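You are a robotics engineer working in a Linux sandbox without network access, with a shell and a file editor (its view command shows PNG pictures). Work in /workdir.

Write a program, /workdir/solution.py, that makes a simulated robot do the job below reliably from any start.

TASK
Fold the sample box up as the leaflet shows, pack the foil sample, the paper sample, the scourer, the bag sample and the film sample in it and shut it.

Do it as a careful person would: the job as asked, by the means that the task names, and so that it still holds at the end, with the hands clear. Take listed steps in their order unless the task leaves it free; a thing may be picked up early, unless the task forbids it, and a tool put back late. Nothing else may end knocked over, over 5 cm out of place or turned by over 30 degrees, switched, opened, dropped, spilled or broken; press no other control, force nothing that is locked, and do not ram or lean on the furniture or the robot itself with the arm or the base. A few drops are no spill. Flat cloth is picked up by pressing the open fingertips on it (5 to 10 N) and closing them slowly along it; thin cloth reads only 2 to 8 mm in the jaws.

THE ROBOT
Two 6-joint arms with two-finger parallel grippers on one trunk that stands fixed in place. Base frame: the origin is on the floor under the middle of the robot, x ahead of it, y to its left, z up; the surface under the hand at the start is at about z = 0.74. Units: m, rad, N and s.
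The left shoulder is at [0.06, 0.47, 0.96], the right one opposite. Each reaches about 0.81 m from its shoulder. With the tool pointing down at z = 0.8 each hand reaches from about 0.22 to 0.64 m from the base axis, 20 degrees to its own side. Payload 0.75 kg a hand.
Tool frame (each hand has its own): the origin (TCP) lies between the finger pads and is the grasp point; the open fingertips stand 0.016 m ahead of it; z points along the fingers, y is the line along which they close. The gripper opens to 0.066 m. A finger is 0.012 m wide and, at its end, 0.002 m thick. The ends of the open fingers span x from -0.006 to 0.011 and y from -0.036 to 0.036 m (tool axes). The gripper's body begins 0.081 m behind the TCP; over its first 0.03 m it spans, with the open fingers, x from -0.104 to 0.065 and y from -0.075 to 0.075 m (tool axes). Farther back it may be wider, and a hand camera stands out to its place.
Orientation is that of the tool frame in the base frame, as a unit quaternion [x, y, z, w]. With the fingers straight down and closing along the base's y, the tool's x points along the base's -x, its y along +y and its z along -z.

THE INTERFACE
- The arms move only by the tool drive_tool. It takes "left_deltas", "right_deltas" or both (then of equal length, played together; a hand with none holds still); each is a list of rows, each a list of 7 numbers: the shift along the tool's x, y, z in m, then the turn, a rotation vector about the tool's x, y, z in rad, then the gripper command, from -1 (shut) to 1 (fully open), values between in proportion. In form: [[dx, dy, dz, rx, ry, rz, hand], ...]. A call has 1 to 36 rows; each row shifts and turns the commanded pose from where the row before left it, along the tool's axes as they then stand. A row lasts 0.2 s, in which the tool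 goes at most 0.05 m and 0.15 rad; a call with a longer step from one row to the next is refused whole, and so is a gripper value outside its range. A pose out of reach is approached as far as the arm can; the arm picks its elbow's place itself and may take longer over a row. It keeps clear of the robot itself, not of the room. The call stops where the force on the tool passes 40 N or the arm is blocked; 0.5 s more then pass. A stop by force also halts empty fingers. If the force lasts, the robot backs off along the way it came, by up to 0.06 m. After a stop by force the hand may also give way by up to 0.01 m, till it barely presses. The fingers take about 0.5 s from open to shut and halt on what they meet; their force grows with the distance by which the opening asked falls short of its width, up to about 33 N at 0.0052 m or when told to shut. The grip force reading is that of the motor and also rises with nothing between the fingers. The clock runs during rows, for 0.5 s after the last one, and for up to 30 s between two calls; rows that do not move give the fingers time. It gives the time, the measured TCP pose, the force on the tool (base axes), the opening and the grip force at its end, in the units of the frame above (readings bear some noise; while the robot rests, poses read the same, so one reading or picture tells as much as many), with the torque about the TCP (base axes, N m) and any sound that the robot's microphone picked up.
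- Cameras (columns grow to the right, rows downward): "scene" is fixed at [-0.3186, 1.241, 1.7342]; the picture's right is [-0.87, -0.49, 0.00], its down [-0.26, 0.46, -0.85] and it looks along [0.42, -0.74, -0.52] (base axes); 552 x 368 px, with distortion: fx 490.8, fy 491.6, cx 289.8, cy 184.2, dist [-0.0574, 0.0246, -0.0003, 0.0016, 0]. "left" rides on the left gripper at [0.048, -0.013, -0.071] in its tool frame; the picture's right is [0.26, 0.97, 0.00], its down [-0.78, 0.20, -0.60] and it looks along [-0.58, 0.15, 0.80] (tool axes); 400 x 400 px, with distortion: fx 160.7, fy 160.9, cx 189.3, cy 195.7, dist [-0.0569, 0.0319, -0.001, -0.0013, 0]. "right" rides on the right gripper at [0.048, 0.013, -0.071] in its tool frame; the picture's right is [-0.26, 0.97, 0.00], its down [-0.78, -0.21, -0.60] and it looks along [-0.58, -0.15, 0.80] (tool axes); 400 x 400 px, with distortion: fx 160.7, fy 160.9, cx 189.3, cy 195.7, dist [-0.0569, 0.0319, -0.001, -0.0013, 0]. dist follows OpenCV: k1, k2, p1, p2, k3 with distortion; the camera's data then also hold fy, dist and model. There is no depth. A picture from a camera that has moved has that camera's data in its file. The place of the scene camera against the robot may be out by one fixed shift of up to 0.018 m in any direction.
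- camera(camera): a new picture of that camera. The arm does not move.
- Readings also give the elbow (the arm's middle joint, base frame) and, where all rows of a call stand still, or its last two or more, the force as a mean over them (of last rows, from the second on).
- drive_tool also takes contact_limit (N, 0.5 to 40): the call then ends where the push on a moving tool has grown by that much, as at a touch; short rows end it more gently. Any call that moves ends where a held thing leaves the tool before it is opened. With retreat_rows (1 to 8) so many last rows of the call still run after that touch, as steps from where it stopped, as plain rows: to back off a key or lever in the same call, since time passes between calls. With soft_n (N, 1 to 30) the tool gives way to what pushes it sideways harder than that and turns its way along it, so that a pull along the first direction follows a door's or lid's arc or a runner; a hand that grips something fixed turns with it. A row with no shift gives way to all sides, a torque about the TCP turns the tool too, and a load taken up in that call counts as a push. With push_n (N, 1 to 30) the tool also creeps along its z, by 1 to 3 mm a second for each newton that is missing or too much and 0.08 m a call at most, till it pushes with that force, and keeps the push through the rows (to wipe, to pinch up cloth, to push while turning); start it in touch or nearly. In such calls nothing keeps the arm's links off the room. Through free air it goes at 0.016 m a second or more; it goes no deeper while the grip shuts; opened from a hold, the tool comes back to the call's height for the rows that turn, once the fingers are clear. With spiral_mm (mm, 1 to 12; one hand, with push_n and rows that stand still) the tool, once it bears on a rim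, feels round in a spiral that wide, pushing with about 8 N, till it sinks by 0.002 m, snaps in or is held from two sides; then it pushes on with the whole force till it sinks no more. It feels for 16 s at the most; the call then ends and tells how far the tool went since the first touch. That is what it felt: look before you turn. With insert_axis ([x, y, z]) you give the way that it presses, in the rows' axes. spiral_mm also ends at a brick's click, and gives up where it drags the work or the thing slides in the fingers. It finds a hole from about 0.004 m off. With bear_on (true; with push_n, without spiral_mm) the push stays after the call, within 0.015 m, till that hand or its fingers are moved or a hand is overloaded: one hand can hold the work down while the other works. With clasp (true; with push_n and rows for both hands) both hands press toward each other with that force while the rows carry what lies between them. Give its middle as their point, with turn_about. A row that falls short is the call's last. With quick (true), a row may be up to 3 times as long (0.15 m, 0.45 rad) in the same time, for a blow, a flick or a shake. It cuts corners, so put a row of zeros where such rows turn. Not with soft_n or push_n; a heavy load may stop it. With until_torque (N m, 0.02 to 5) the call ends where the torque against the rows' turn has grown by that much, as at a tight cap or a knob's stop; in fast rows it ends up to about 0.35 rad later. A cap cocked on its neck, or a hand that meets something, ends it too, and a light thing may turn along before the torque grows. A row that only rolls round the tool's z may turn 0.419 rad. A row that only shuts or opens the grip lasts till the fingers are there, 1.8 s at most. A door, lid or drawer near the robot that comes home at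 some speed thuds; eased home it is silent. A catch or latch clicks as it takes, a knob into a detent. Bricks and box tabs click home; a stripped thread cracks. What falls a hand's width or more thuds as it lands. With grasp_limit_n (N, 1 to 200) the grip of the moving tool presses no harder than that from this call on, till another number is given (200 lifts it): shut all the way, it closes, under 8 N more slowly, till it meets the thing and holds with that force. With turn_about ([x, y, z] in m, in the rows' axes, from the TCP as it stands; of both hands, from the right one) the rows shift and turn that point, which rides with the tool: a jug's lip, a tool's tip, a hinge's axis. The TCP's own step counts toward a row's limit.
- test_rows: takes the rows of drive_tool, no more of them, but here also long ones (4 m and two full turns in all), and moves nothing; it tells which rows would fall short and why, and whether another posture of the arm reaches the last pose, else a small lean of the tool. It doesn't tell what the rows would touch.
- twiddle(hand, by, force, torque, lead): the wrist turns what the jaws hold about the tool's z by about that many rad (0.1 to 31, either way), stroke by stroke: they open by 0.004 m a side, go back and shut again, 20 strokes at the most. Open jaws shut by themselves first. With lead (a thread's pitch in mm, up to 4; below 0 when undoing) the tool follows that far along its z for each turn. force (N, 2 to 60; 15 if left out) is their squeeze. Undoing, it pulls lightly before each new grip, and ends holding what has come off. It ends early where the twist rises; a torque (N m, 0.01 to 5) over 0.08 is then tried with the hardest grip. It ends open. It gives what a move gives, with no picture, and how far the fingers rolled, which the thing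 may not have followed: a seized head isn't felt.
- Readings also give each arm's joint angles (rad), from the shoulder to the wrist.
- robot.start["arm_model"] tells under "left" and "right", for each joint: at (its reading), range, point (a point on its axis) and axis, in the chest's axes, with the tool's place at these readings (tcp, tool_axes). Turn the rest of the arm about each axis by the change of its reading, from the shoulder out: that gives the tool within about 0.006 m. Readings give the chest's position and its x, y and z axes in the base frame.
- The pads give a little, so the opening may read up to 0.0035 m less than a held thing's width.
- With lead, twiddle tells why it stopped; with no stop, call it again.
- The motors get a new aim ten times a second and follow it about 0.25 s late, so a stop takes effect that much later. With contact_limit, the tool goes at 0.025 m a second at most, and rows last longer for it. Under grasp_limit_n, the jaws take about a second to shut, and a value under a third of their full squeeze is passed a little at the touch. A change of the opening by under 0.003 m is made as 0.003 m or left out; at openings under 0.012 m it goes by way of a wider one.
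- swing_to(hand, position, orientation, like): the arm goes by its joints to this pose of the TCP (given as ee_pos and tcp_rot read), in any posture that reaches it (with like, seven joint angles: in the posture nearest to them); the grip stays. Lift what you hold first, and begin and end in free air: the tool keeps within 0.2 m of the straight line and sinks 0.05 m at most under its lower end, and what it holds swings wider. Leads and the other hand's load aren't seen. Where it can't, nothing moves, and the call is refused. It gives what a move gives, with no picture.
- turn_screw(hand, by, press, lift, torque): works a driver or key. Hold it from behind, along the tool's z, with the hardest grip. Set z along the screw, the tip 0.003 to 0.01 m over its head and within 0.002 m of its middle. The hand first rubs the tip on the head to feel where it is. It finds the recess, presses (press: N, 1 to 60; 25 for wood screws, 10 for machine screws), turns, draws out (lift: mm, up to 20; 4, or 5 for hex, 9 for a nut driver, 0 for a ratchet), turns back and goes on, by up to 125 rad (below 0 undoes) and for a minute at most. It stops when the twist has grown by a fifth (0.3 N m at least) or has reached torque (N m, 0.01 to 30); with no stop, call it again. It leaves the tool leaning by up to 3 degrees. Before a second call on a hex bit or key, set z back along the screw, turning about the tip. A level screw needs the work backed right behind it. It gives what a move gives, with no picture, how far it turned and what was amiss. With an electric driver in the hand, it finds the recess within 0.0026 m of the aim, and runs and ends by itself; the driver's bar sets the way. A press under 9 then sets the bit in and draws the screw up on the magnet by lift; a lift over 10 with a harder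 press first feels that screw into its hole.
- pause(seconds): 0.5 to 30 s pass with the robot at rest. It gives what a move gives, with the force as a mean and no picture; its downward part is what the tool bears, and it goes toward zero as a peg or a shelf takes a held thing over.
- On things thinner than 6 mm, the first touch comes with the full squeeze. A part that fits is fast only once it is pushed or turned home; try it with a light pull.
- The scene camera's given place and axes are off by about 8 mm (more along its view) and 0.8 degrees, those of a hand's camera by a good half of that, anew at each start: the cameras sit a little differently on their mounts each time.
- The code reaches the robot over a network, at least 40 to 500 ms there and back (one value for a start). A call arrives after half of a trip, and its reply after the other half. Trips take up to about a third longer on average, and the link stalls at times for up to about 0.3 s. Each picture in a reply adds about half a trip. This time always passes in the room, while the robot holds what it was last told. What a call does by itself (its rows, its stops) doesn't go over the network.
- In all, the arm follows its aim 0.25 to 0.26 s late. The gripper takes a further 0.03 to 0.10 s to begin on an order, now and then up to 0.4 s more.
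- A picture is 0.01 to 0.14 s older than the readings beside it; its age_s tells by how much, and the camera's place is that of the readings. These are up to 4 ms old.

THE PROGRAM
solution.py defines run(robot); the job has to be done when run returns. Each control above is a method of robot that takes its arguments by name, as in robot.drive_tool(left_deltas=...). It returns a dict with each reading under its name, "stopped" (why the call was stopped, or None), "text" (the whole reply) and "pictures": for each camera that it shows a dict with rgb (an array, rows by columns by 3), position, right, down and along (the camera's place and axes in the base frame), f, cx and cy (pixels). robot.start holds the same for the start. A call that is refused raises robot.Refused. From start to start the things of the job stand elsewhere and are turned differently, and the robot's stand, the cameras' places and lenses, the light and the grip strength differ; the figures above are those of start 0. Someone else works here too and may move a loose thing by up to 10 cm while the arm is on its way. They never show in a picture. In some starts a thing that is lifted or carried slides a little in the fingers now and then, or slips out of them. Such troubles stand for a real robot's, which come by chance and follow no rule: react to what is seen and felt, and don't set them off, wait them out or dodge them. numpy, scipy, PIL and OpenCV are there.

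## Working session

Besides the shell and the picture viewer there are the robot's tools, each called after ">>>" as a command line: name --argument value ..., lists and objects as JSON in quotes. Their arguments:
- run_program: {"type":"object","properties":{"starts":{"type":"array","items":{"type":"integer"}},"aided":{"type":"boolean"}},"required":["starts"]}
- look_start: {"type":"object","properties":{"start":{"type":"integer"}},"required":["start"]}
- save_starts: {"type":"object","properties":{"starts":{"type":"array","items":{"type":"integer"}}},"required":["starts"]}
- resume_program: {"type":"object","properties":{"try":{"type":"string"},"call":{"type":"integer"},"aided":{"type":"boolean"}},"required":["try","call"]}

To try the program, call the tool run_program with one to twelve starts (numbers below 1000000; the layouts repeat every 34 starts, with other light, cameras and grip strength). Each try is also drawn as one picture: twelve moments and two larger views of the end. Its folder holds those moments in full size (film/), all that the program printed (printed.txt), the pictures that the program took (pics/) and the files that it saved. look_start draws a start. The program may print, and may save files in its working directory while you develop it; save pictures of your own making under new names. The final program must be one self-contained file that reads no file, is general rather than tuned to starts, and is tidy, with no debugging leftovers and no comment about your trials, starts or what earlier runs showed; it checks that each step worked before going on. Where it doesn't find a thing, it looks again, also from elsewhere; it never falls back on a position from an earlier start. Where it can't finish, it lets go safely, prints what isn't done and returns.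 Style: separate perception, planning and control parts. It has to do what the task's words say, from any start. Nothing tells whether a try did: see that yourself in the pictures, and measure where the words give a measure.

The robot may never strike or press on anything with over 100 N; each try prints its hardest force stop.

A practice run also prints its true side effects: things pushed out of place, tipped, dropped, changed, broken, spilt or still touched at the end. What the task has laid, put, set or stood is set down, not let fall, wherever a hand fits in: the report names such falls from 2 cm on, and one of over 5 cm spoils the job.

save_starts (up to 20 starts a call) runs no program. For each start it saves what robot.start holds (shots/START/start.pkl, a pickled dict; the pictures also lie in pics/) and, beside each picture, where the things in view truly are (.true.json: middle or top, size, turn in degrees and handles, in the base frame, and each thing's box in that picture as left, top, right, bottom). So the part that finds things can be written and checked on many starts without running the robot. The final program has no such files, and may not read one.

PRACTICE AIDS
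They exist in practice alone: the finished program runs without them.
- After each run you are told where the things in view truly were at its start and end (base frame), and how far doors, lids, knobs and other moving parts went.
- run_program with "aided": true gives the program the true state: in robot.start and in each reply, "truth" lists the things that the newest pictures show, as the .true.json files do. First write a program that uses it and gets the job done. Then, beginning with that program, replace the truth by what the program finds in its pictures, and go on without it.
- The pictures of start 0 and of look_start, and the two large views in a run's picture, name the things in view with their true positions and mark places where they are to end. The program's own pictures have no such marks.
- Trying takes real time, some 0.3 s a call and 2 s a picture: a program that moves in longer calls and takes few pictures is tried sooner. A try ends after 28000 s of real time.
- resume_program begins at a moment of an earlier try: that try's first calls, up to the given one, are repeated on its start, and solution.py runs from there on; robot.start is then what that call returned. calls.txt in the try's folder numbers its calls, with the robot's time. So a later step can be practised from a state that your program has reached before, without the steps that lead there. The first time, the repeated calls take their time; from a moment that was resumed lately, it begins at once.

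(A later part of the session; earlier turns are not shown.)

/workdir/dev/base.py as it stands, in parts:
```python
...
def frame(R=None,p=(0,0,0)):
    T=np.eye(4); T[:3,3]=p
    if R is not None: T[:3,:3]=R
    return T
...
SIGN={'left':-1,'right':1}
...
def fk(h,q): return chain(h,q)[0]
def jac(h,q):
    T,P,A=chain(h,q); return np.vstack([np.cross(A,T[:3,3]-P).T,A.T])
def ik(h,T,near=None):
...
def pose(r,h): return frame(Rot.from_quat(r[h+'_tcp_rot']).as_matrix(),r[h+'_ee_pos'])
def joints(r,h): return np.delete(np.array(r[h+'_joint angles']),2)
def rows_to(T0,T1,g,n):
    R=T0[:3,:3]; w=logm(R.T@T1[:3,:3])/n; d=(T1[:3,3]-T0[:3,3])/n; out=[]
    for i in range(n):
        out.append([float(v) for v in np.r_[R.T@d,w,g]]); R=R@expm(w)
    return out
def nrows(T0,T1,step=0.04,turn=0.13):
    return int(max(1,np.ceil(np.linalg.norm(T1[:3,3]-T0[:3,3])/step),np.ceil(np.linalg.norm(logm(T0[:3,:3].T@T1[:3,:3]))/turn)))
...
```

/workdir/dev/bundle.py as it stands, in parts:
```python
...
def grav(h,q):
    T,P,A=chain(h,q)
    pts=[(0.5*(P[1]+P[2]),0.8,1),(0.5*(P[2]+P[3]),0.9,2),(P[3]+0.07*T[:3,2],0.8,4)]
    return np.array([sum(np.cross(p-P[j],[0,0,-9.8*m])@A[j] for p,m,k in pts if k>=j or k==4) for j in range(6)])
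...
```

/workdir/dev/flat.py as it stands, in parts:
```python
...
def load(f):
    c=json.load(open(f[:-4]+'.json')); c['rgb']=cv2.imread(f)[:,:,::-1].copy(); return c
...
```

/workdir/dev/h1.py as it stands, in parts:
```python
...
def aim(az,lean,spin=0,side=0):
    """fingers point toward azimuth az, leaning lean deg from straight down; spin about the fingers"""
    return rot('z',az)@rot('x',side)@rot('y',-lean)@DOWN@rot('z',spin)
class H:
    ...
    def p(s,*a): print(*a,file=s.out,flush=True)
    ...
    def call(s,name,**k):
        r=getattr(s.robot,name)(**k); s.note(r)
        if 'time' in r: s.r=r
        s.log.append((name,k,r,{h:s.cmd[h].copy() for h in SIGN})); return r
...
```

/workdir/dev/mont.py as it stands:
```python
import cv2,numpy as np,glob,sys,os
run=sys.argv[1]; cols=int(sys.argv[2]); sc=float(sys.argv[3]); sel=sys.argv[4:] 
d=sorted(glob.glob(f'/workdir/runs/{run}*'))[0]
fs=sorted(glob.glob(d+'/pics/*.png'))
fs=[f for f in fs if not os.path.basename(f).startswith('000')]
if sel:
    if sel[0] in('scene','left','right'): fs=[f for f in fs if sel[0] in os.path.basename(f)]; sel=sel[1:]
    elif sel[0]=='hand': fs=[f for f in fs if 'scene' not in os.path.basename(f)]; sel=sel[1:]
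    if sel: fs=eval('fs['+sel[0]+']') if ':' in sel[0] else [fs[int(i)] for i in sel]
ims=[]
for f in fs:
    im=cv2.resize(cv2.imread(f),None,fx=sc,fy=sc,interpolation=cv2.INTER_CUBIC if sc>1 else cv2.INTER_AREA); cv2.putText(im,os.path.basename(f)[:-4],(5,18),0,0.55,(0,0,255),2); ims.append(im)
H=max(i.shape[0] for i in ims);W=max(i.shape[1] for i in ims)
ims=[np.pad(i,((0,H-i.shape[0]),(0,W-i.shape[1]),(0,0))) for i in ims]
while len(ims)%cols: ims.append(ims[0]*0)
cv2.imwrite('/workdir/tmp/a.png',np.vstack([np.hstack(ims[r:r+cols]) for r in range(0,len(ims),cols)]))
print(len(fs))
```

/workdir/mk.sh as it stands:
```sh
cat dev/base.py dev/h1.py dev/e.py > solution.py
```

```bash
cd /workdir; d=$(ls -d runs/* | tail -1); cat $d/out.txt | grep -v -E '^(right_|left_|chest)'; python3 dev/mont.py $(basename $d) 5 0.9 hand
```

```text
/workdir/runs/006_start8 True
#13 over t19  l tip[ -3.6 212.6  62.8] err[-3.6 -2.   2.7] F[-13.   4.   2.] gap 0.0 r tip[-18.2 -36.1  40.4] err[ 1.7 -5.9  0.4] F[-13. -14.   5.] gap 0.0 box [0. 0. 1.] -179.0 0 
#14 near t20  r tip[-17.  -32.5  19.7] err[ 2.9 -2.4  4.7] F[-4. -4.  4.] gap 0.0 box [0. 0. 1.] -179.0 0 
#15 z10 t21  r tip[-16.6 -32.   14.2] err[ 3.3 -2.   4.2] F[-2. -3.  6.] gap 0.0 box [0. 0. 1.] -179.0 0 
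#16 z6 t23  r tip[-17.5 -33.1   8.5] err[ 2.4 -3.   2.6] F[ -9. -10.   6.] gap 0.0 box [0. 0. 1.] -179.0 0 
#17 z3 t24  r tip[-17.4 -32.7   6.6] err[ 2.5 -2.6  3.6] F[-6. -8.  6.] gap 0.0 box [0. 0. 1.] -179.0 0 
#18 z0 t25  r tip[-16.8 -32.2   5.5] err[ 3.  -2.2  5.5] F[-7. -8.  7.] gap 0.0 box [0. 0. 1.] -179.0 0 
#19 z-3 t27  r tip[-16.4 -31.8   4.7] err[ 3.5 -1.8  7.7] F[ -8. -10.   9.] gap 0.0 box [1. 1. 1.] -179.0 0 
#20 z-6 t28  r tip[-15.3 -30.2   5.3] err[ 4.5 -0.3 11.3] F[ -8. -10.  11.] gap 0.0 box [2. 2. 1.] -179.0 0 
#21 z-9 t30  r tip[-14.8 -29.8   4.5] err[ 4.9  0.1 13.4] F[-6. -7. 14.] gap 0.0 box [2. 3. 1.] -179.0 0 
#22 z-12 t31  r tip[-14.  -28.6   5. ] err[ 5.7  1.2 16.9] F[ -9. -10.  16.] gap 0.0 box [3. 4. 1.] -179.0 0 
#23 z-15 t32  r tip[-13.1 -27.4   5. ] err[ 6.5  2.3 19.9] F[-12. -13.  20.] gap 0.0 box [3. 5. 1.] -179.0 0 
#24 near t34  l tip[  1.7 211.5  25.7] err[ 1.6 -3.2  5.6] F[1. 1. 6.] gap 0.0 box [4. 5. 1.] -179.0 0 
STOP stopped in row 2 (left hand): the force on the tool changed by as much as was asked; the commanded pose now lies on the row's line, as far along as the tool got []
#25 touch t36  l tip[ -0.5 211.6   2.4] err[-0.5 -3.1 22.3] F[ 1. -0.  3.] gap 0.0 box [4. 6. 1.] -179.0 0 
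time: 35.6
left joints allow a turn about the tool's z of: [1.396, -4.538]
stopped in row 2 (left hand): the force on the tool changed by as much as was asked; the commanded pose now lies on the row's line, as far along as the tool got
#26 rest t37  l tip[ -0.9 211.6   2. ] err[-0.9 -3.2 21.9] F[ 5. -1. -1.] gap 0.0 box [4. 6. 1.] -179.0 0 
#27 rest t38  l tip[ -0.9 211.7   1.9] err[-0.9 -3.1 21.9] F[ 4. -2. -1.] gap 0.0 box [4. 6. 2.] -179.0 0 
#28 down t39  l tip[ -0.5 211.7   1.8] err[-0.6 -3.2  6.8] F[-5.  2. 10.] gap 0.0 box [4. 6. 2.] -179.0 0 
#31 in t41  l tip[ -1.2 211.3   1.7] err[-1.2  1.2  6.7] F[-14.   7.  10.] gap 0.0 box [4. 6. 2.] -179.0 0 front wall=0.0 wall top=0.0 inner wall=-0.0
#32 in t42  l tip[  0.6 210.8   2.4] err[0.6 5.7 7.4] F[-17.  12.  11.] gap 0.0 box [4. 6. 2.] -179.0 0 front wall=0.0 wall top=0.0 inner wall=-0.0
#33 in t43  l tip[  1.  203.7   2.1] err[1.  3.6 7.2] F[-10.   8.  11.] gap 0.0 box [ 4. -0.  2.] -180.0 0 front wall=0.0 wall top=-0.0 inner wall=-0.0
#34 in t44  l tip[  1.7 200.2   1.9] err[1.6 3.1 6.9] F[-12.   9.   8.] gap 0.0 box [ 4. -3.  2.] -180.0 0 front wall=0.0 wall top=-0.0 inner wall=-0.0
#36 up t45  l tip[ -0.7 200.1   2.4] err[-0.7  2.9 -2.6] F[-3.  2. -4.] gap 0.0 box [ 3. -3.  2.] -179.0 0 front wall=0.0 wall top=-0.0 inner wall=-0.0
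#38 up t47  l tip[ -5.2 201.5   3.6] err[ -4.8   5.  -11.3] F[  1.  -1. -10.] gap 0.0 box [ 2. -3.  2.] -179.0 0 front wall=0.0 wall top=-0.0 inner wall=-0.0
#40 up t49  l tip[ -6.5 199.4  12.3] err[ -6.1   4.9 -12.6] F[ -0.   1. -11.] gap 0.0 box [ 2. -3.  2.] -179.0 0 front wall=0.0 wall top=-0.0 inner wall=-0.0
#42 up t50  l tip[ -7.3 196.2  22.2] err[ -6.8   5.7 -12.7] F[ -2.   2. -11.] gap 0.0 box [ 2. -3.  2.] -179.0 0 front wall=0.0 wall top=-0.0 inner wall=-0.0
#44 up t52  l tip[ -7.6 190.6  32.1] err[ -7.1   5.1 -12.9] F[ -2.   2. -10.] gap 0.0 box [ 2. -3.  2.] -179.0 0 front wall=0.0 wall top=-0.0 inner wall=-0.0
14
```

View /workdir/tmp/a.png

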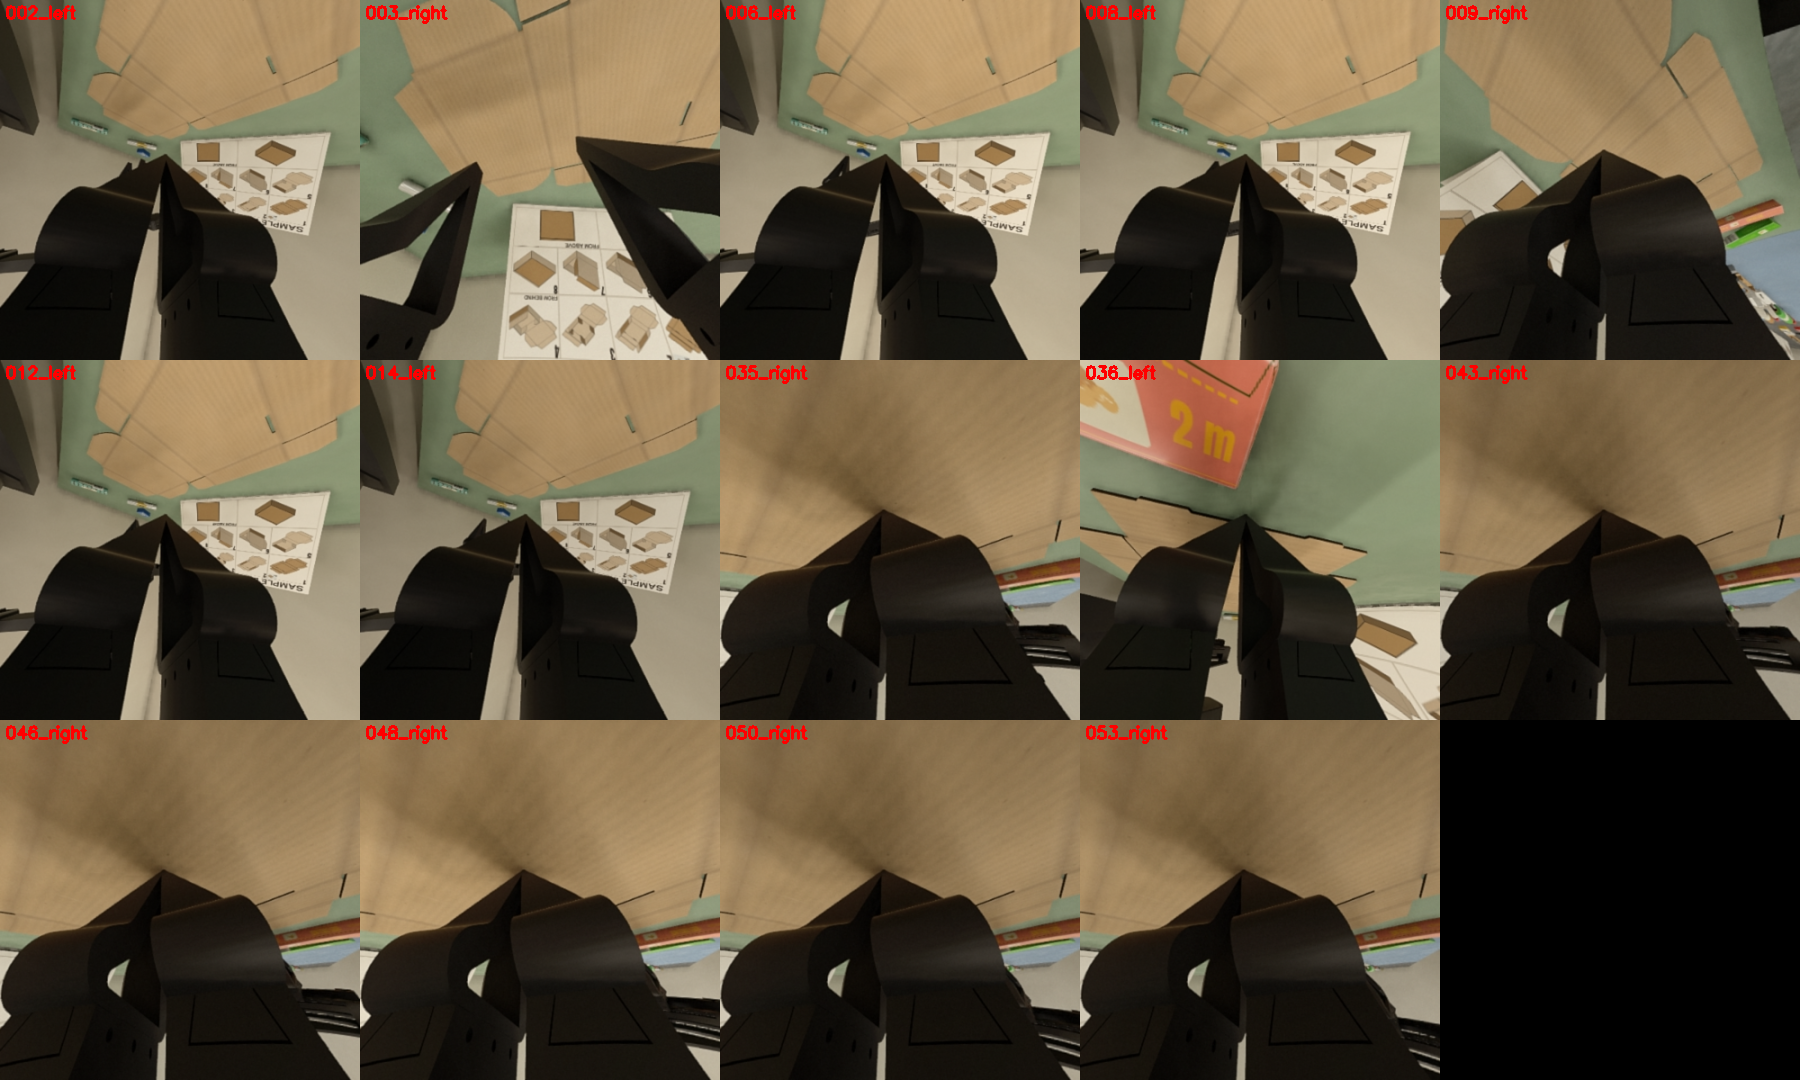

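```bash
cd /workdir; cat > tmp/t.py <<'E'
import sys; sys.path.insert(0,'dev')
from base import *
L=pickle.load(open('runs/006_start8/log.pkl','rb'))
for h in SIGN:
    E=[];Tq=[];prev=None
    for i,(name,k,r,cmd) in enumerate(L):
        if name!='drive_tool' or h+'_deltas' not in k: continue
        q=ik(h,pose(r,h),joints(r,h)); qc=ik(h,cmd[h],q); tau=jac(h,q).T@np.r_[r[h+'_ft_force'],r[h+'_ft_torque']]
        print(h[0],i+1,'q',q.round(2),'dq',np.round((q-prev)*1000) if prev is not None else '','e',((qc-q)*1000).round(1),'tau',tau.round(2)); prev=q
        if not r['stopped'] and i not in(25,26): E.append(qc-q);Tq.append(tau)
    E=np.array(E);Tq=np.array(Tq)
    for j in range(6): print(j,np.polyfit(E[:,j],Tq[:,j],1),np.corrcoef(E[:,j],Tq[:,j])[0,1])
E
python3 tmp/t.py
```

```text
l 1 q [ 0.87 -0.03  2.1   0.43  0.31 -0.38] dq  e [ -1.3 -19.6   6.7  -7.   -7.1   8.1] tau [ 0.05  1.02 -3.95  0.08 -1.74 -0.12]
l 13 q [ 0.38  0.41  1.91  0.59  0.71 -1.44] dq [ -489.   443.  -186.   156.   402. -1064.] e [  2.1  12.4 -16.3 -35.3   1.4  24.7] tau [ 1.3   0.82  4.64 -0.32  2.26  0.1 ]
l 24 q [ 0.39  0.51  1.91  0.64  0.62 -1.52] dq [  2.  96.  -6.  53. -89. -73.] e [  0.5  11.    0.8 -23.7  -1.8  15.2] tau [-0.61 -2.35 -1.25  0.15 -0.07  0.02]
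l 25 q [ 0.39  0.57  1.91  0.69  0.58 -1.58] dq [ -2.  60.   1.  51. -38. -65.] e [  2.8  54.2  -6.5   4.  -44.9 -15.5] tau [-0.36 -1.55 -1.28  0.18 -0.49  0.04]
l 26 q [ 0.39  0.57  1.91  0.69  0.58 -1.57] dq [ 3. -1.  1. -8. -3. 12.] e [ -2.6   1.4  -0.7   7.9   2.8 -11.7] tau [-0.71 -0.46 -1.81  0.25 -0.76  0.04]
l 27 q [ 0.39  0.57  1.91  0.68  0.58 -1.56] dq [ 0.  0. -1. -4.  2.  4.] e [ -2.9   1.4   0.5  11.7   0.8 -15.9] tau [-0.35 -0.39 -1.67  0.3  -0.66  0.07]
l 28 q [ 0.4   0.57  1.91  0.66  0.57 -1.54] dq [  8.  -2.   0. -24. -10.  26.] e [ -8.2  17.5  -2.    8.3  -5.5 -20.1] tau [ 0.5  -3.02  0.41  0.24  1.42  0.08]
l 31 q [ 0.4   0.57  1.9   0.65  0.57 -1.53] dq [  2.   0.  -2. -10.   2.  13.] e [  0.7  21.4  -8.9  14.8  -7.  -17.8] tau [ 0.58 -1.48  4.08 -0.4   2.37  0.07]
l 32 q [ 0.4   0.57  1.89  0.63  0.58 -1.5 ] dq [  3.   3.  -9. -14.   7.  23.] e [  9.   22.6  -9.   24.6 -13.5 -25. ] tau [-0.48 -0.86  5.94 -0.86  2.98  0.09]
l 33 q [ 0.42  0.57  1.88  0.63  0.58 -1.49] dq [ 14.   5. -12.  -0.  -5.   9.] e [  5.8  21.7  -6.9  20.9  -8.4 -18.7] tau [-0.33 -1.92  3.14 -0.63  2.22 -0.13]
l 34 q [ 0.42  0.58  1.88  0.63  0.58 -1.48] dq [ 9.  3. -7. -1.  1. 12.] e [  3.9  21.6  -6.   19.2  -9.1 -21. ] tau [-0.4  -0.6   4.53 -0.59  2.53  0.07]
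l 35 q [ 0.43  0.58  1.87  0.61  0.58 -1.46] dq [  2.  -1.  -2. -18.   9.  27.] e [  1.7  -3.3  -2.1  18.7   2.2 -24.7] tau [-0.21  2.05  1.86 -0.23  0.11  0.09]
l 37 q [ 0.43  0.57  1.87  0.59  0.61 -1.43] dq [  5.  -5.  -0. -23.  23.  27.] e [ -0.9 -22.5  -3.3  23.1   0.3 -27. ] tau [-0.07  3.68  1.29 -0.2  -0.58  0.05]
l 39 q [ 0.44  0.55  1.87  0.57  0.63 -1.39] dq [  7. -21.  -3. -24.  21.  35.] e [ -3.3 -23.8  -4.4  28.4   1.1 -35. ] tau [-0.36  4.41  2.28 -0.41 -0.31  0.08]
l 41 q [ 0.45  0.53  1.86  0.55  0.66 -1.37] dq [  7. -21.  -8. -17.  27.  25.] e [ -2.  -22.2  -6.5  26.8  -3.4 -28. ] tau [-0.37  4.98  3.55 -0.63  0.21  0.06]
l 43 q [ 0.46  0.51  1.85  0.54  0.68 -1.33] dq [ 11. -18. -11. -12.  21.  33.] e [ -2.5 -21.7  -9.2  20.2  -0.8 -27.7] tau [-0.49  4.63  3.3  -0.62  0.14  0.05]
0 [-25.796  -0.055] -0.20430166792886337
1 [-125.075    1.019] -0.8897712931972536
2 [-429.405    0.077] -0.8908739862927916
3 [-9.25  -0.241] -0.5520840877365636
4 [-162.356    0.241] -0.533292334926792
5 [-0.956  0.025] -0.2338643398018512
r 1 q [0.7  0.51 1.28 0.06 1.39 0.78] dq  e [ 2.3  6.2  0.1  9.9 -6.6  0.5] tau [ 0.45  2.42  6.32 -0.12  3.87 -0.05]
r 4 q [ 0.7   0.52  1.28  0.07  1.39 -0.26] dq [    1.     2.    -2.     5.    -0. -1039.] e [ 1.1  4.1  1.7  5.2 -6.5 -7.5] tau [ 0.07  0.35  2.83 -0.    2.32  0.01]
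r 6 q [ 0.7   0.52  1.28  0.06  1.38 -0.26] dq [ 2.  0.  0. -2. -8. -3.] e [-0.5  3.9  1.3  6.9  1.9 -4.7] tau [ 0.36 -1.69 -1.37  0.12  0.01 -0.03]
r 9 q [0.7  0.52 1.28 0.06 1.38 1.31] dq [   0.    2.    0.   -1.    3. 1567.] e [-1.   2.4  1.   7.7 -1.  -0.6] tau [-0.03  1.39  3.36 -0.21  1.76 -0.02]
r 11 q [0.7  0.52 1.28 0.06 1.38 1.31] dq [ 0.  1. -1. -1.  2.  1.] e [-1.4  1.7  2.2  8.8 -3.2 -1.3] tau [ 0.16 -1.02 -1.41  0.01 -0.35  0.01]
r 13 q [ 0.85  0.77  1.32  0.16  0.77 -0.19] dq [  144.   250.    34.    95.  -617. -1494.] e [  5.    9.  -13.3  10.7  -2.7  -8. ] tau [ 0.56  0.76  5.2  -0.18  3.75 -0.03]
r 14 q [ 0.85  0.81  1.31  0.16  0.72 -0.2 ] dq [  1.  45.  -6.   4. -47. -12.] e [ 4.2 11.1 -3.3 13.2 -5.6 -3.6] tau [ 0.13 -0.85  1.06 -0.04  1.25 -0.02]
r 15 q [ 0.85  0.83  1.31  0.16  0.7  -0.2 ] dq [  1.  12.  -1.   1. -13.   0.] e [ 3.6  8.8 -2.6 13.7 -1.8 -5.6] tau [-0.03 -2.16 -0.04  0.    0.83  0.01]
r 16 q [ 0.85  0.84  1.31  0.16  0.7  -0.2 ] dq [ 0. 10. -0.  2. -3. -4.] e [ 3.6  6.6 -2.6 13.1 -6.1 -3.3] tau [ 0.34 -0.28  3.3  -0.13  2.66 -0.06]
r 17 q [ 0.85  0.84  1.31  0.17  0.7  -0.2 ] dq [-0.  3. -0.  3. -5. -2.] e [ 3.6  9.4 -2.7 11.1 -6.4 -1.8] tau [-0.22 -0.74  2.25 -0.2   2.01 -0.03]
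r 18 q [ 0.85  0.84  1.31  0.17  0.69 -0.2 ] dq [ 0.  4. -0. -0. -6.  1.] e [ 3.6 11.2 -3.  12.3 -5.9 -4.3] tau [ 0.3  -1.62  1.89 -0.06  2.01 -0.03]
r 19 q [ 0.85  0.84  1.31  0.17  0.69 -0.2 ] dq [ 0.  1. -2.  1. -4. -1.] e [ 3.1 15.8 -2.  12.  -7.  -4.6] tau [-0.26 -2.24  2.18 -0.18  2.38 -0.04]
r 20 q [ 0.85  0.85  1.31  0.17  0.68 -0.2 ] dq [ 0.  1. -0.  0. -9. -2.] e [ 3.1 20.9 -2.5 12.5 -3.2 -3.8] tau [-0.07 -3.28  1.57 -0.11  2.16  0.01]
r 21 q [ 0.85  0.85  1.3   0.17  0.67 -0.21] dq [ 0.  1. -1.  1. -5. -1.] e [ 2.9 25.9 -2.7 11.8 -3.6 -3.7] tau [ 0.17 -5.37 -0.31  0.06  1.51 -0.01]
r 22 q [ 0.85  0.85  1.3   0.17  0.66 -0.21] dq [-1.  1.  0.  5. -8. -6.] e [ 3.7 31.4 -4.1  7.9 -0.9  1. ] tau [ 0.28 -6.17  0.24 -0.    2.12 -0.06]
r 23 q [ 0.85  0.85  1.3   0.17  0.66 -0.21] dq [ 1.  2. -2. -2. -4.  2.] e [ 3.  36.2 -3.3 10.8 -2.5 -2. ] tau [ 0.21 -7.24  0.67 -0.05  2.65 -0.05]
0 [9.569 0.129] 0.07886074229301052
1 [-230.552    1.216] -0.9013469911282039
2 [-194.177    1.301] -0.32065245294319383
3 [-9.24  0.03] -0.2410481181756771
4 [-201.499    1.164] -0.4605489148629222
5 [-3.866 -0.038] -0.3871436288821244
```

```bash
cd /workdir; cat > dev/e.py <<'E'
def exp(s):
    rng=np.random.default_rng(0)
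    home={'left':frame(aim(-50,25),[0.38,0.2,0.93]),'right':frame(aim(50,25),[0.38,-0.2,0.93])}
    for h in SIGN:
        r=s.call('swing_to',hand=h,position=home[h][:3,3].tolist(),orientation=Rot.from_matrix(home[h][:3,:3]).as_quat().tolist()); s.cmd[h]=home[h]
        s.p(r['text'])
    qc={h:ik(h,home[h]) for h in SIGN}; q0=dict(qc)
    for i in range(70):
        rows={};C={}
        for h in SIGN:
            while True:
                q=q0[h]+rng.uniform(-1,1,6)*[.35,.45,.6,.5,.5,.8] if i%5==0 else qc[h]+rng.choice([-1,1],6)*rng.uniform(0.01,0.08,6)
                T=fk(h,q)
                if T[2,3]>0.81 and T[0,3]<0.54 and T[0,3]>0.28 and -SIGN[h]*T[1,3]>0.13 and abs(T[1,3])<0.5 and q[4]>0.3 and T[2,2]<-0.5: break
            qc[h]=q; C[h]=T
        n=max(nrows(s.cmd[h],C[h]) for h in SIGN)+1
        rows={h+'_deltas':rows_to(s.cmd[h],C[h],1,n)+[[0]*6+[1]]*(0 if i%2 else 2) for h in SIGN}; s.cmd=C
        r=s.call('drive_tool',**rows)
        if r['stopped'] or 'reach' in r['text']: s.p(i,r['text'])
        if i%10==9: s.call('pause',seconds=3)
E
sh mk.sh
```

```text
(no output)
```

>>> run_program --starts '[8,5]'

```text
start 8: the program ran to its end; ended at 155 s after 79 calls; force stops 0; side effects: none; picture: runs/007_start8/film.png
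truly, at the start (base frame, m): sample box middle [0.435, 0.021, 0.741], turned -179.0 degrees; foil sample middle [0.352, 0.297, 0.751], turned -5.0 degrees; sample box inside top [0.435, 0.019, 0.743], turned -179.0 degrees; paper sample middle [0.37, 0.386, 0.751], turned -163.0 degrees; scourer middle [0.618, -0.522, 0.751], turned 153.0 degrees; bag sample middle [0.338, -0.469, 0.753], turned 20.0 degrees; film sample middle [0.549, -0.414, 0.753], turned 32.0 degrees; sample box lid flap middle [0.439, -0.315, 0.741], turned to 0.0 degrees (shut 90.0, open 0.0); sample box lid middle [0.437, -0.208, 0.741], turned to 0.0 degrees (shut 90.0, open 0.0); sample box left lid wing middle [0.563, -0.21, 0.741], turned to 0.0 degrees (shut 90.0, open 0.0); sample box right lid wing middle [0.311, -0.213, 0.741], turned to 0.0 degrees (shut 90.0, open 0.0); sample box right side middle [0.298, 0.019, 0.741], turned to 0.0 degrees (shut 90.0, open 0.0); sample box right front ear middle [0.297, 0.134, 0.741], turned to -0.0 degrees (shut 90.0, open 0.0); sample box back wall middle [0.436, -0.096, 0.741], turned to -0.0 degrees (shut 90.0, open 0.0); sample box front wall middle [0.433, 0.137, 0.741], turned to -0.0 degrees (shut 90.0, open 0.0); sample box right back ear middle [0.3, -0.096, 0.741], turned to 0.0 degrees (shut 90.0, open 0.0)
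truly, at the end (base frame, m): sample box middle [0.435, 0.021, 0.741], turned -179.0 degrees; foil sample middle [0.352, 0.297, 0.751], turned -5.0 degrees; sample box inside top [0.435, 0.019, 0.743], turned -179.0 degrees; paper sample middle [0.37, 0.386, 0.751], turned -163.0 degrees; scourer middle [0.618, -0.522, 0.751], turned 153.0 degrees; bag sample middle [0.338, -0.469, 0.753], turned 20.0 degrees; film sample middle [0.549, -0.414, 0.753], turned 32.0 degrees; sample box lid flap middle [0.439, -0.315, 0.741], turned to 0.0 degrees (shut 90.0, open 0.0); sample box lid middle [0.437, -0.208, 0.741], turned to 0.0 degrees (shut 90.0, open 0.0); sample box right lid wing middle [0.311, -0.213, 0.741], turned to 0.0 degrees (shut 90.0, open 0.0); sample box wall top middle [0.433, 0.168, 0.741], turned to -0.0 degrees (shut 90.0, open 0.0); sample box front wall middle [0.433, 0.137, 0.741], turned to -0.0 degrees (shut 90.0, open 0.0); sample box inner wall middle [0.433, 0.199, 0.741], turned to -0.0 degrees (shut 90.0, open 0.0); sample box left front ear middle [0.57, 0.137, 0.741], turned to -0.0 degrees (shut 90.0, open 0.0); sample box left lid wing middle [0.563, -0.21, 0.741], turned to 0.0 degrees (shut 90.0, open 0.0); sample box right front ear middle [0.297, 0.134, 0.741], turned to -0.0 degrees (shut 90.0, open 0.0)
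truly, parts that move: sample box lid flap turns from 90 (shut) to 0 (open) degrees: 0 at the start, 0 to 0 on the way, 0 at the end; sample box lid turns from 90 (shut) to 0 (open) degrees: 0 at the start, 0 to 0 on the way, 0 at the end; sample box left lid wing turns from 90 (shut) to 0 (open) degrees: 0 at the start, 0 to 0 on the way, 0 at the end; sample box right lid wing turns from 90 (shut) to 0 (open) degrees: 0 at the start, 0 to 0 on the way, 0 at the end; sample box right side turns from 90 (shut) to 0 (open) degrees: 0 at the start, 0 to 0 on the way, 0 at the end; sample box right front ear turns from 90 (shut) to 0 (open) degrees: -0 at the start, -0 to -0 on the way, -0 at the end; sample box back wall turns from 90 (shut) to 0 (open) degrees: -0 at the start, -0 to -0 on the way, -0 at the end; sample box front wall turns from 90 (shut) to 0 (open) degrees: -0 at the start, -0 to -0 on the way, -0 at the end

start 5: the program ran to its end; ended at 166 s after 79 calls; force stops 0; side effects: none; picture: runs/007_start5/film.png
truly, at the start (base frame, m): sample box middle [0.42, 0.037, 0.741], turned 172.0 degrees; foil sample middle [0.319, 0.341, 0.751], turned -172.0 degrees; sample box inside top [0.42, 0.036, 0.743], turned 172.0 degrees; paper sample middle [0.504, 0.359, 0.751], turned 148.0 degrees; scourer middle [0.405, -0.513, 0.751], turned 54.0 degrees; bag sample middle [0.277, -0.415, 0.753], turned -35.0 degrees; film sample middle [0.542, -0.348, 0.753], turned 24.0 degrees; sample box right side middle [0.285, 0.057, 0.741], turned to 0.0 degrees (shut 90.0, open 0.0); sample box right front ear middle [0.302, 0.171, 0.741], turned to -0.0 degrees (shut 90.0, open 0.0); sample box front wall middle [0.437, 0.153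, 0.741], turned to -0.0 degrees (shut 90.0, open 0.0); sample box right back ear middle [0.268, -0.057, 0.741], turned to 0.0 degrees (shut 90.0, open 0.0); sample box wall top middle [0.441, 0.183, 0.741], turned to -0.0 degrees (shut 90.0, open 0.0); sample box back wall middle [0.403, -0.078, 0.741], turned to -0.0 degrees (shut 90.0, open 0.0); sample box inner wall middle [0.446, 0.213, 0.741], turned to -0.0 degrees (shut 90.0, open 0.0); sample box left side middle [0.555, 0.017, 0.741], turned to 0.0 degrees (shut 90.0, open 0.0); sample box lid flap middle [0.371, -0.294, 0.741], turned to 0.0 degrees (shut 90.0, open 0.0)
truly, at the end (base frame, m): sample box middle [0.42, 0.037, 0.741], turned 172.0 degrees; foil sample middle [0.319, 0.341, 0.751], turned -172.0 degrees; sample box inside top [0.42, 0.036, 0.743], turned 172.0 degrees; paper sample middle [0.504, 0.359, 0.751], turned 148.0 degrees; scourer middle [0.405, -0.513, 0.751], turned 54.0 degrees; bag sample middle [0.277, -0.415, 0.753], turned -35.0 degrees; film sample middle [0.542, -0.348, 0.753], turned 24.0 degrees; sample box lid flap middle [0.371, -0.294, 0.741], turned to 0.0 degrees (shut 90.0, open 0.0); sample box lid middle [0.386, -0.188, 0.741], turned to 0.0 degrees (shut 90.0, open 0.0); sample box left lid wing middle [0.511, -0.21, 0.741], turned to 0.0 degrees (shut 90.0, open 0.0); sample box front wall middle [0.437, 0.153, 0.741], turned to -0.0 degrees (shut 90.0, open 0.0); sample box wall top middle [0.441, 0.183, 0.741], turned to -0.0 degrees (shut 90.0, open 0.0); sample box inner wall middle [0.446, 0.213, 0.741], turned to -0.0 degrees (shut 90.0, open 0.0); sample box right lid wing middle [0.261, -0.173, 0.741], turned to 0.0 degrees (shut 90.0, open 0.0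); sample box left front ear middle [0.572, 0.131, 0.741], turned to -0.0 degrees (shut 90.0, open 0.0); sample box right front ear middle [0.302, 0.171, 0.741], turned to -0.0 degrees (shut 90.0, open 0.0)
truly, parts that move: sample box right side turns from 90 (shut) to 0 (open) degrees: 0 at the start, 0 to 0 on the way, 0 at the end; sample box right front ear turns from 90 (shut) to 0 (open) degrees: -0 at the start, -0 to -0 on the way, -0 at the end; sample box front wall turns from 90 (shut) to 0 (open) degrees: -0 at the start, -0 to -0 on the way, -0 at the end; sample box right back ear turns from 90 (shut) to 0 (open) degrees: 0 at the start, 0 to 0 on the way, 0 at the end; sample box wall top turns from 90 (shut) to 0 (open) degrees: -0 at the start, -0 to -0 on the way, -0 at the end; sample box back wall turns from 90 (shut) to 0 (open) degrees: -0 at the start, -0 to -0 on the way, -0 at the end; sample box inner wall turns from 90 (shut) to 0 (open) degrees: -0 at the start, -0 to -0 on the way, -0 at the end; sample box left side turns from 90 (shut) to 0 (open) degrees: 0 at the start, 0 to 0 on the way, 0 at the end
```

```bash
cd /workdir; cat > tmp/t.py <<'E'
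import sys,glob; sys.path.insert(0,'dev')
from bundle import *
for d in sorted(glob.glob('runs/007*')):
  L=pickle.load(open(d+'/log.pkl','rb'))
  for h in SIGN:
    E=[];D=[];G=[];prev=None;W=[];cr=[]
    for i,(name,k,r,cmd) in enumerate(L):
        q=joints(r,h); qc=ik(h,cmd[h],q)
        if name=='drive_tool': E.append(qc-q);D.append(q-prev);G.append(grav(h,q));W.append(sum(k[h+'_deltas'][-1][:3])==0)
        if name=='pause': cr.append(q-prev)
        prev=q
    E,D,G,W=map(np.array,(E,D,G,W))
    print(d,h,'creep',(np.abs(cr).mean(0)*1000).round(1))
    for j in range(6):
        m=np.abs(D[:,j])>0.008; sg=np.sign(D[m,j]); A=np.c_[sg,np.ones(m.sum()),G[m,j],sg*W[m],sg*np.abs(G[m,j])]
        x0=np.linalg.lstsq(A[:,:2],E[m,j],rcond=None)[0]; x=np.linalg.lstsq(A,E[m,j],rcond=None)[0]
        print(j,m.sum(),(x0*1000).round(1),'%.1f'%((A[:,:2]@x0-E[m,j]).std()*1000),(x*1000).round(1),'%.1f'%((A@x-E[m,j]).std()*1000),'G %.1f %.1f'%(G[:,j].mean(),G[:,j].std()))
E
python3 tmp/t.py; grep -c . runs/007_start8/out.txt;  grep -v -E '^(right_|left_|chest)' runs/007_start8/out.txt
```

```text
runs/007_start5 left creep [1.3 2.  3.9 1.3 1.6 0.4]
0 69 [2.4 0.2] 1.9 [ 2.6  0.3  0.  -0.4  0. ] 1.9 G 0.0 0.0
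1 58 [ 15.2 -17.5] 4.9 [ 4.2 -1.9 -3.2 -1.6  2.5] 3.6 G 4.9 0.7
2 65 [ 7.1 -4.6] 2.3 [ 8.4  0.5 -1.4 -1.7 -0.1] 2.1 G 3.4 0.5
3 68 [2.6 0.4] 5.9 [  2.6   0.1 -28.6  -0.4  -7.3] 5.5 G -0.0 0.1
4 70 [ 5.1 -5.3] 3.3 [ 5.1 -3.6 -8.  -0.2 -1. ] 3.0 G 0.2 0.2
5 67 [ 3.3 -0.6] 6.2 [ 3.5 -0.5 -0.  -0.4 -0. ] 6.2 G -0.0 0.0
runs/007_start5 right creep [1.6 1.1 3.  1.1 1.3 0.6]
0 68 [3.  0.6] 2.4 [ 3.7  0.5  0.  -1.4  0. ] 2.2 G 0.0 0.0
1 60 [ 14. -15.] 6.8 [ 8.7 -6.  -2.3 -0.9  1.5] 6.1 G 4.2 1.0
2 65 [ 5.9 -5.1] 3.5 [ 5.3  1.5 -1.9 -2.2  0.5] 3.2 G 3.7 0.3
3 69 [ 3.6 -1.5] 5.9 [ 5.1 -2.1 -7.7 -3.8  2.9] 5.5 G -0.1 0.1
4 67 [ 3.9 -2.5] 4.3 [  4.5   0.1 -10.2  -2.4   2.2] 4.0 G 0.3 0.1
5 69 [2.1 3.9] 6.4 [ 2.7  3.8  0.  -1.1 -0. ] 6.4 G -0.0 0.0
runs/007_start8 left creep [0.9 1.6 4.3 1.1 1.4 0.3]
0 65 [3.3 1.5] 2.7 [ 3.4  1.6  0.  -0.4  0. ] 2.7 G 0.0 0.0
1 55 [ 16.6 -19.1] 5.1 [ 7.5 -6.2 -2.7 -2.9  2.2] 4.1 G 4.9 0.7
2 63 [ 8.4 -4.3] 3.4 [12.9 -4.4 -0.   1.1 -1.5] 3.3 G 3.4 0.5
3 68 [ 2.7 -1.2] 7.6 [  2.7  -1.5 -36.    0.1 -12.9] 7.1 G -0.0 0.1
4 69 [ 4.4 -5.1] 4.6 [  2.7  -2.  -14.    0.7   2.8] 3.9 G 0.2 0.2
5 65 [3.  2.5] 7.7 [ 3.7  2.7 -0.  -1.3  0. ] 7.7 G -0.0 0.0
runs/007_start8 right creep [0.7 1.4 3.4 0.9 1.7 2.1]
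0 69 [2.1 0.4] 2.8 [ 2.6  0.4  0.  -1.   0. ] 2.7 G 0.0 0.0
1 62 [ 12.6 -15.1] 6.4 [ 9.4 -5.1 -2.5 -1.7  1.1] 5.7 G 4.2 1.0
2 64 [ 7.6 -5.3] 3.6 [ 7.1 -4.7 -0.2 -0.9  0.3] 3.6 G 3.7 0.3
3 68 [ 2.1 -1.8] 5.1 [  1.9  -2.7 -16.9  -0.3  -1. ] 4.9 G -0.1 0.1
4 67 [ 4.4 -2.6] 4.7 [  5.4   0.8 -13.9  -2.9   1.2] 4.2 G 0.3 0.1
5 68 [1.9 3.5] 6.3 [ 0.1  3.8 -0.   3.4 -0. ] 6.1 G 0.0 0.0
38
time: 2.1
time: 3.9
```

```bash
cd /workdir; cat > tmp/t.py <<'E'
import sys,glob; sys.path.insert(0,'dev')
from bundle import *
L=pickle.load(open('runs/007_start8/log.pkl','rb'))
h='right';prev=None
for i,(name,k,r,cmd) in enumerate(L[:42]):
    q=joints(r,h); qc=ik(h,cmd[h],q)
    if prev is not None: print(i,name[:3],'%5.1f'%r['time'],len(k.get(h+'_deltas',[])),' '.join('%5d'%v for v in (q-prev)*1000),'|',' '.join('%4d'%v for v in (qc-q)*1000),'| G',grav(h,q)[[1,2,4]].round(1))
    prev=q
E
python3 tmp/t.py
```

```text
1 swi   3.9 0   340  -105   465   137  -754  -620 | -339  104 -464 -140  751  620 | G [5.1 3.4 0.2]
2 dri   6.8 11  -141   -98  -554  -361   167   215 |    0   -6   -5   -4   -7    7 | G [5.2 4.1 0.4]
3 dri   8.2 3    38    68    66    33   -47   -28 |    6   -2    2   -2   -9    3 | G [5.6 4.1 0.4]
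4 dri   9.9 5   -26     2    40    67   -24   -16 |    0  -24    4   -3  -11    5 | G [5.6 4.  0.4]
5 dri  11.1 2    35   -64    44    33    38    82 |    3  -37    4    2    4    3 | G [5.2 4.  0.4]
6 dri  12.9 5    76    45     4   -65   -66    75 |    2   -4  -10   -2   -8    5 | G [5.5 4.  0.4]
7 dri  16.0 12  -274  -351   841   434   -77  -872 |   -7  -23    5    2   -3   -6 | G [2.5 3.3 0.2]
8 dri  17.6 4    64    11   -16    73    60   -40 |   -3    2  -11    8    0  -10 | G [2.6 3.3 0.1]
9 dri  18.9 3   -14   -14     0   -61   -57    19 |   -7  -22    0    7  -11  -10 | G [2.5 3.3 0.2]
10 dri  20.7 5    46     7   -48   -34   -24    14 |    6    1  -15   -7   -3   13 | G [2.7 3.4 0.2]
11 dri  22.0 3    61    49    52    37   -71   -68 |    4    1    0    2    1    1 | G [2.8 3.2 0.2]
12 pau  25.8 0     1     2     3     0    -3    -2 |    3    0   -3    2    4    3 | G [2.8 3.2 0.2]
13 dri  29.5 15  -129   513  -677  -451   454   700 |    1   -2  -14   -4    4   11 | G [6.1 3.3 0.1]
14 dri  30.7 2     9    25   -78   -62   -31    25 |    3   -5   -7   -7  -13   10 | G [6.4 3.5 0.1]
15 dri  32.3 4    22   -20    48    13    15    61 |    1  -37    2   -1    3   10 | G [6.2 3.4 0.1]
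16 dri  33.4 2   -13     7   -24   -20    60    54 |   -3   -2  -11   -7    4   11 | G [6.2 3.4 0.1]
17 dri  35.0 4   -40    70   -60    64    69   -49 |   -4   -4   -8   -2   -1    1 | G [6.5 3.4 0. ]
18 dri  37.8 10   370  -338   497   496  -374   191 |    1  -27    4    8  -13   -2 | G [4.4 3.2 0.1]
19 dri  39.6 5   -41     1    -5    69    54   -67 |   -1    0  -11   -2    1    7 | G [4.4 3.2 0.1]
20 dri  41.0 3    51    -1   -16    38   -57    33 |    0  -22  -13    5   -8    0 | G [4.5 3.3 0.1]
21 dri  42.5 4   -44    31   -48   -26    36   -75 |   -3    0  -17   -5    5   -4 | G [4.7 3.3 0.1]
22 dri  43.9 3    44    47    48    49   -12    61 |    4   -1    2    1   -9   10 | G [4.7 3.  0.1]
23 pau  47.6 0     2     0     4     0    -2     2 |    2   -1   -2    1   -7    8 | G [4.7 3.  0.1]
24 dri  50.6 11  -346  -445  -179   -54     7  -609 |   -2  -20  -15    0  -10   -1 | G [3.  4.1 0.4]
25 dri  51.9 3   -70   -36   -38    28    16    44 |   -4  -24  -15    2    0    9 | G [2.8 4.1 0.4]
26 dri  53.7 5    14   -66     0   -32    48    28 |    2  -25   -5   -1   -6    6 | G [2.3 4.1 0.4]
27 dri  55.1 3   -64   -56   -12    18    28    72 |    0  -20  -12   -3   -1    9 | G [2.  4.  0.4]
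28 dri  56.7 4   -17   -39    42   -38    63   -16 |    0  -20    0    0   -4    0 | G [1.7 4.  0.4]
29 dri  58.9 6   299   386  -167  -314   184    86 |    2   -1   -7   -3   -3    0 | G [4.  3.9 0.2]
30 dri  60.6 5    21     0   -58    65   -64   -41 |    1  -17  -10    0  -10   -4 | G [4.  4.  0.3]
31 dri  62.1 3   -60   -23    31    30   -75   -35 |    2  -31    2   -5  -10    6 | G [3.9 4.  0.3]
32 dri  63.8 5   -17    20    31    32    10   -59 |    0    0    0   -1    1    2 | G [4.  4.  0.3]
33 dri  65.3 2   -18   -40    26    25    65    59 |    0  -28    2    0    0    6 | G [3.8 3.9 0.3]
34 pau  69.0 0     0    -2     2     0     2     2 |    0  -26    0    0   -1    4 | G [3.7 3.9 0.3]
35 dri  72.0 11   -22    72    53   368  -540    24 |    0   -4    3   -5  -10    6 | G [4.3 4.1 0.4]
36 dri  73.4 3    73    -9    65   -76   -24    -7 |    1  -33    6    0  -12    0 | G [4.2 4.  0.4]
37 dri  75.2 5   -72   -68    50   -63     0    50 |    0  -28    1   -6   -2    6 | G [3.8 4.  0.4]
38 dri  76.5 3   -54   -67    43    32    47    77 |   -3  -29    7    6   -3    1 | G [3.4 4.1 0.4]
39 dri  78.1 4   -29    49   -35   -71   -30   -36 |   -3   -1  -12    3   -3   -1 | G [3.7 4.  0.4]
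40 dri  80.4 8     2   460   -74  -272   313  -171 |    1    0  -13   -3    3   -3 | G [5.7 3.2 0.1]
41 dri  82.2 5    75   -20   -25    41    65    55 |    2  -33  -14    4    1    0 | G [5.7 3.3 0.1]
```

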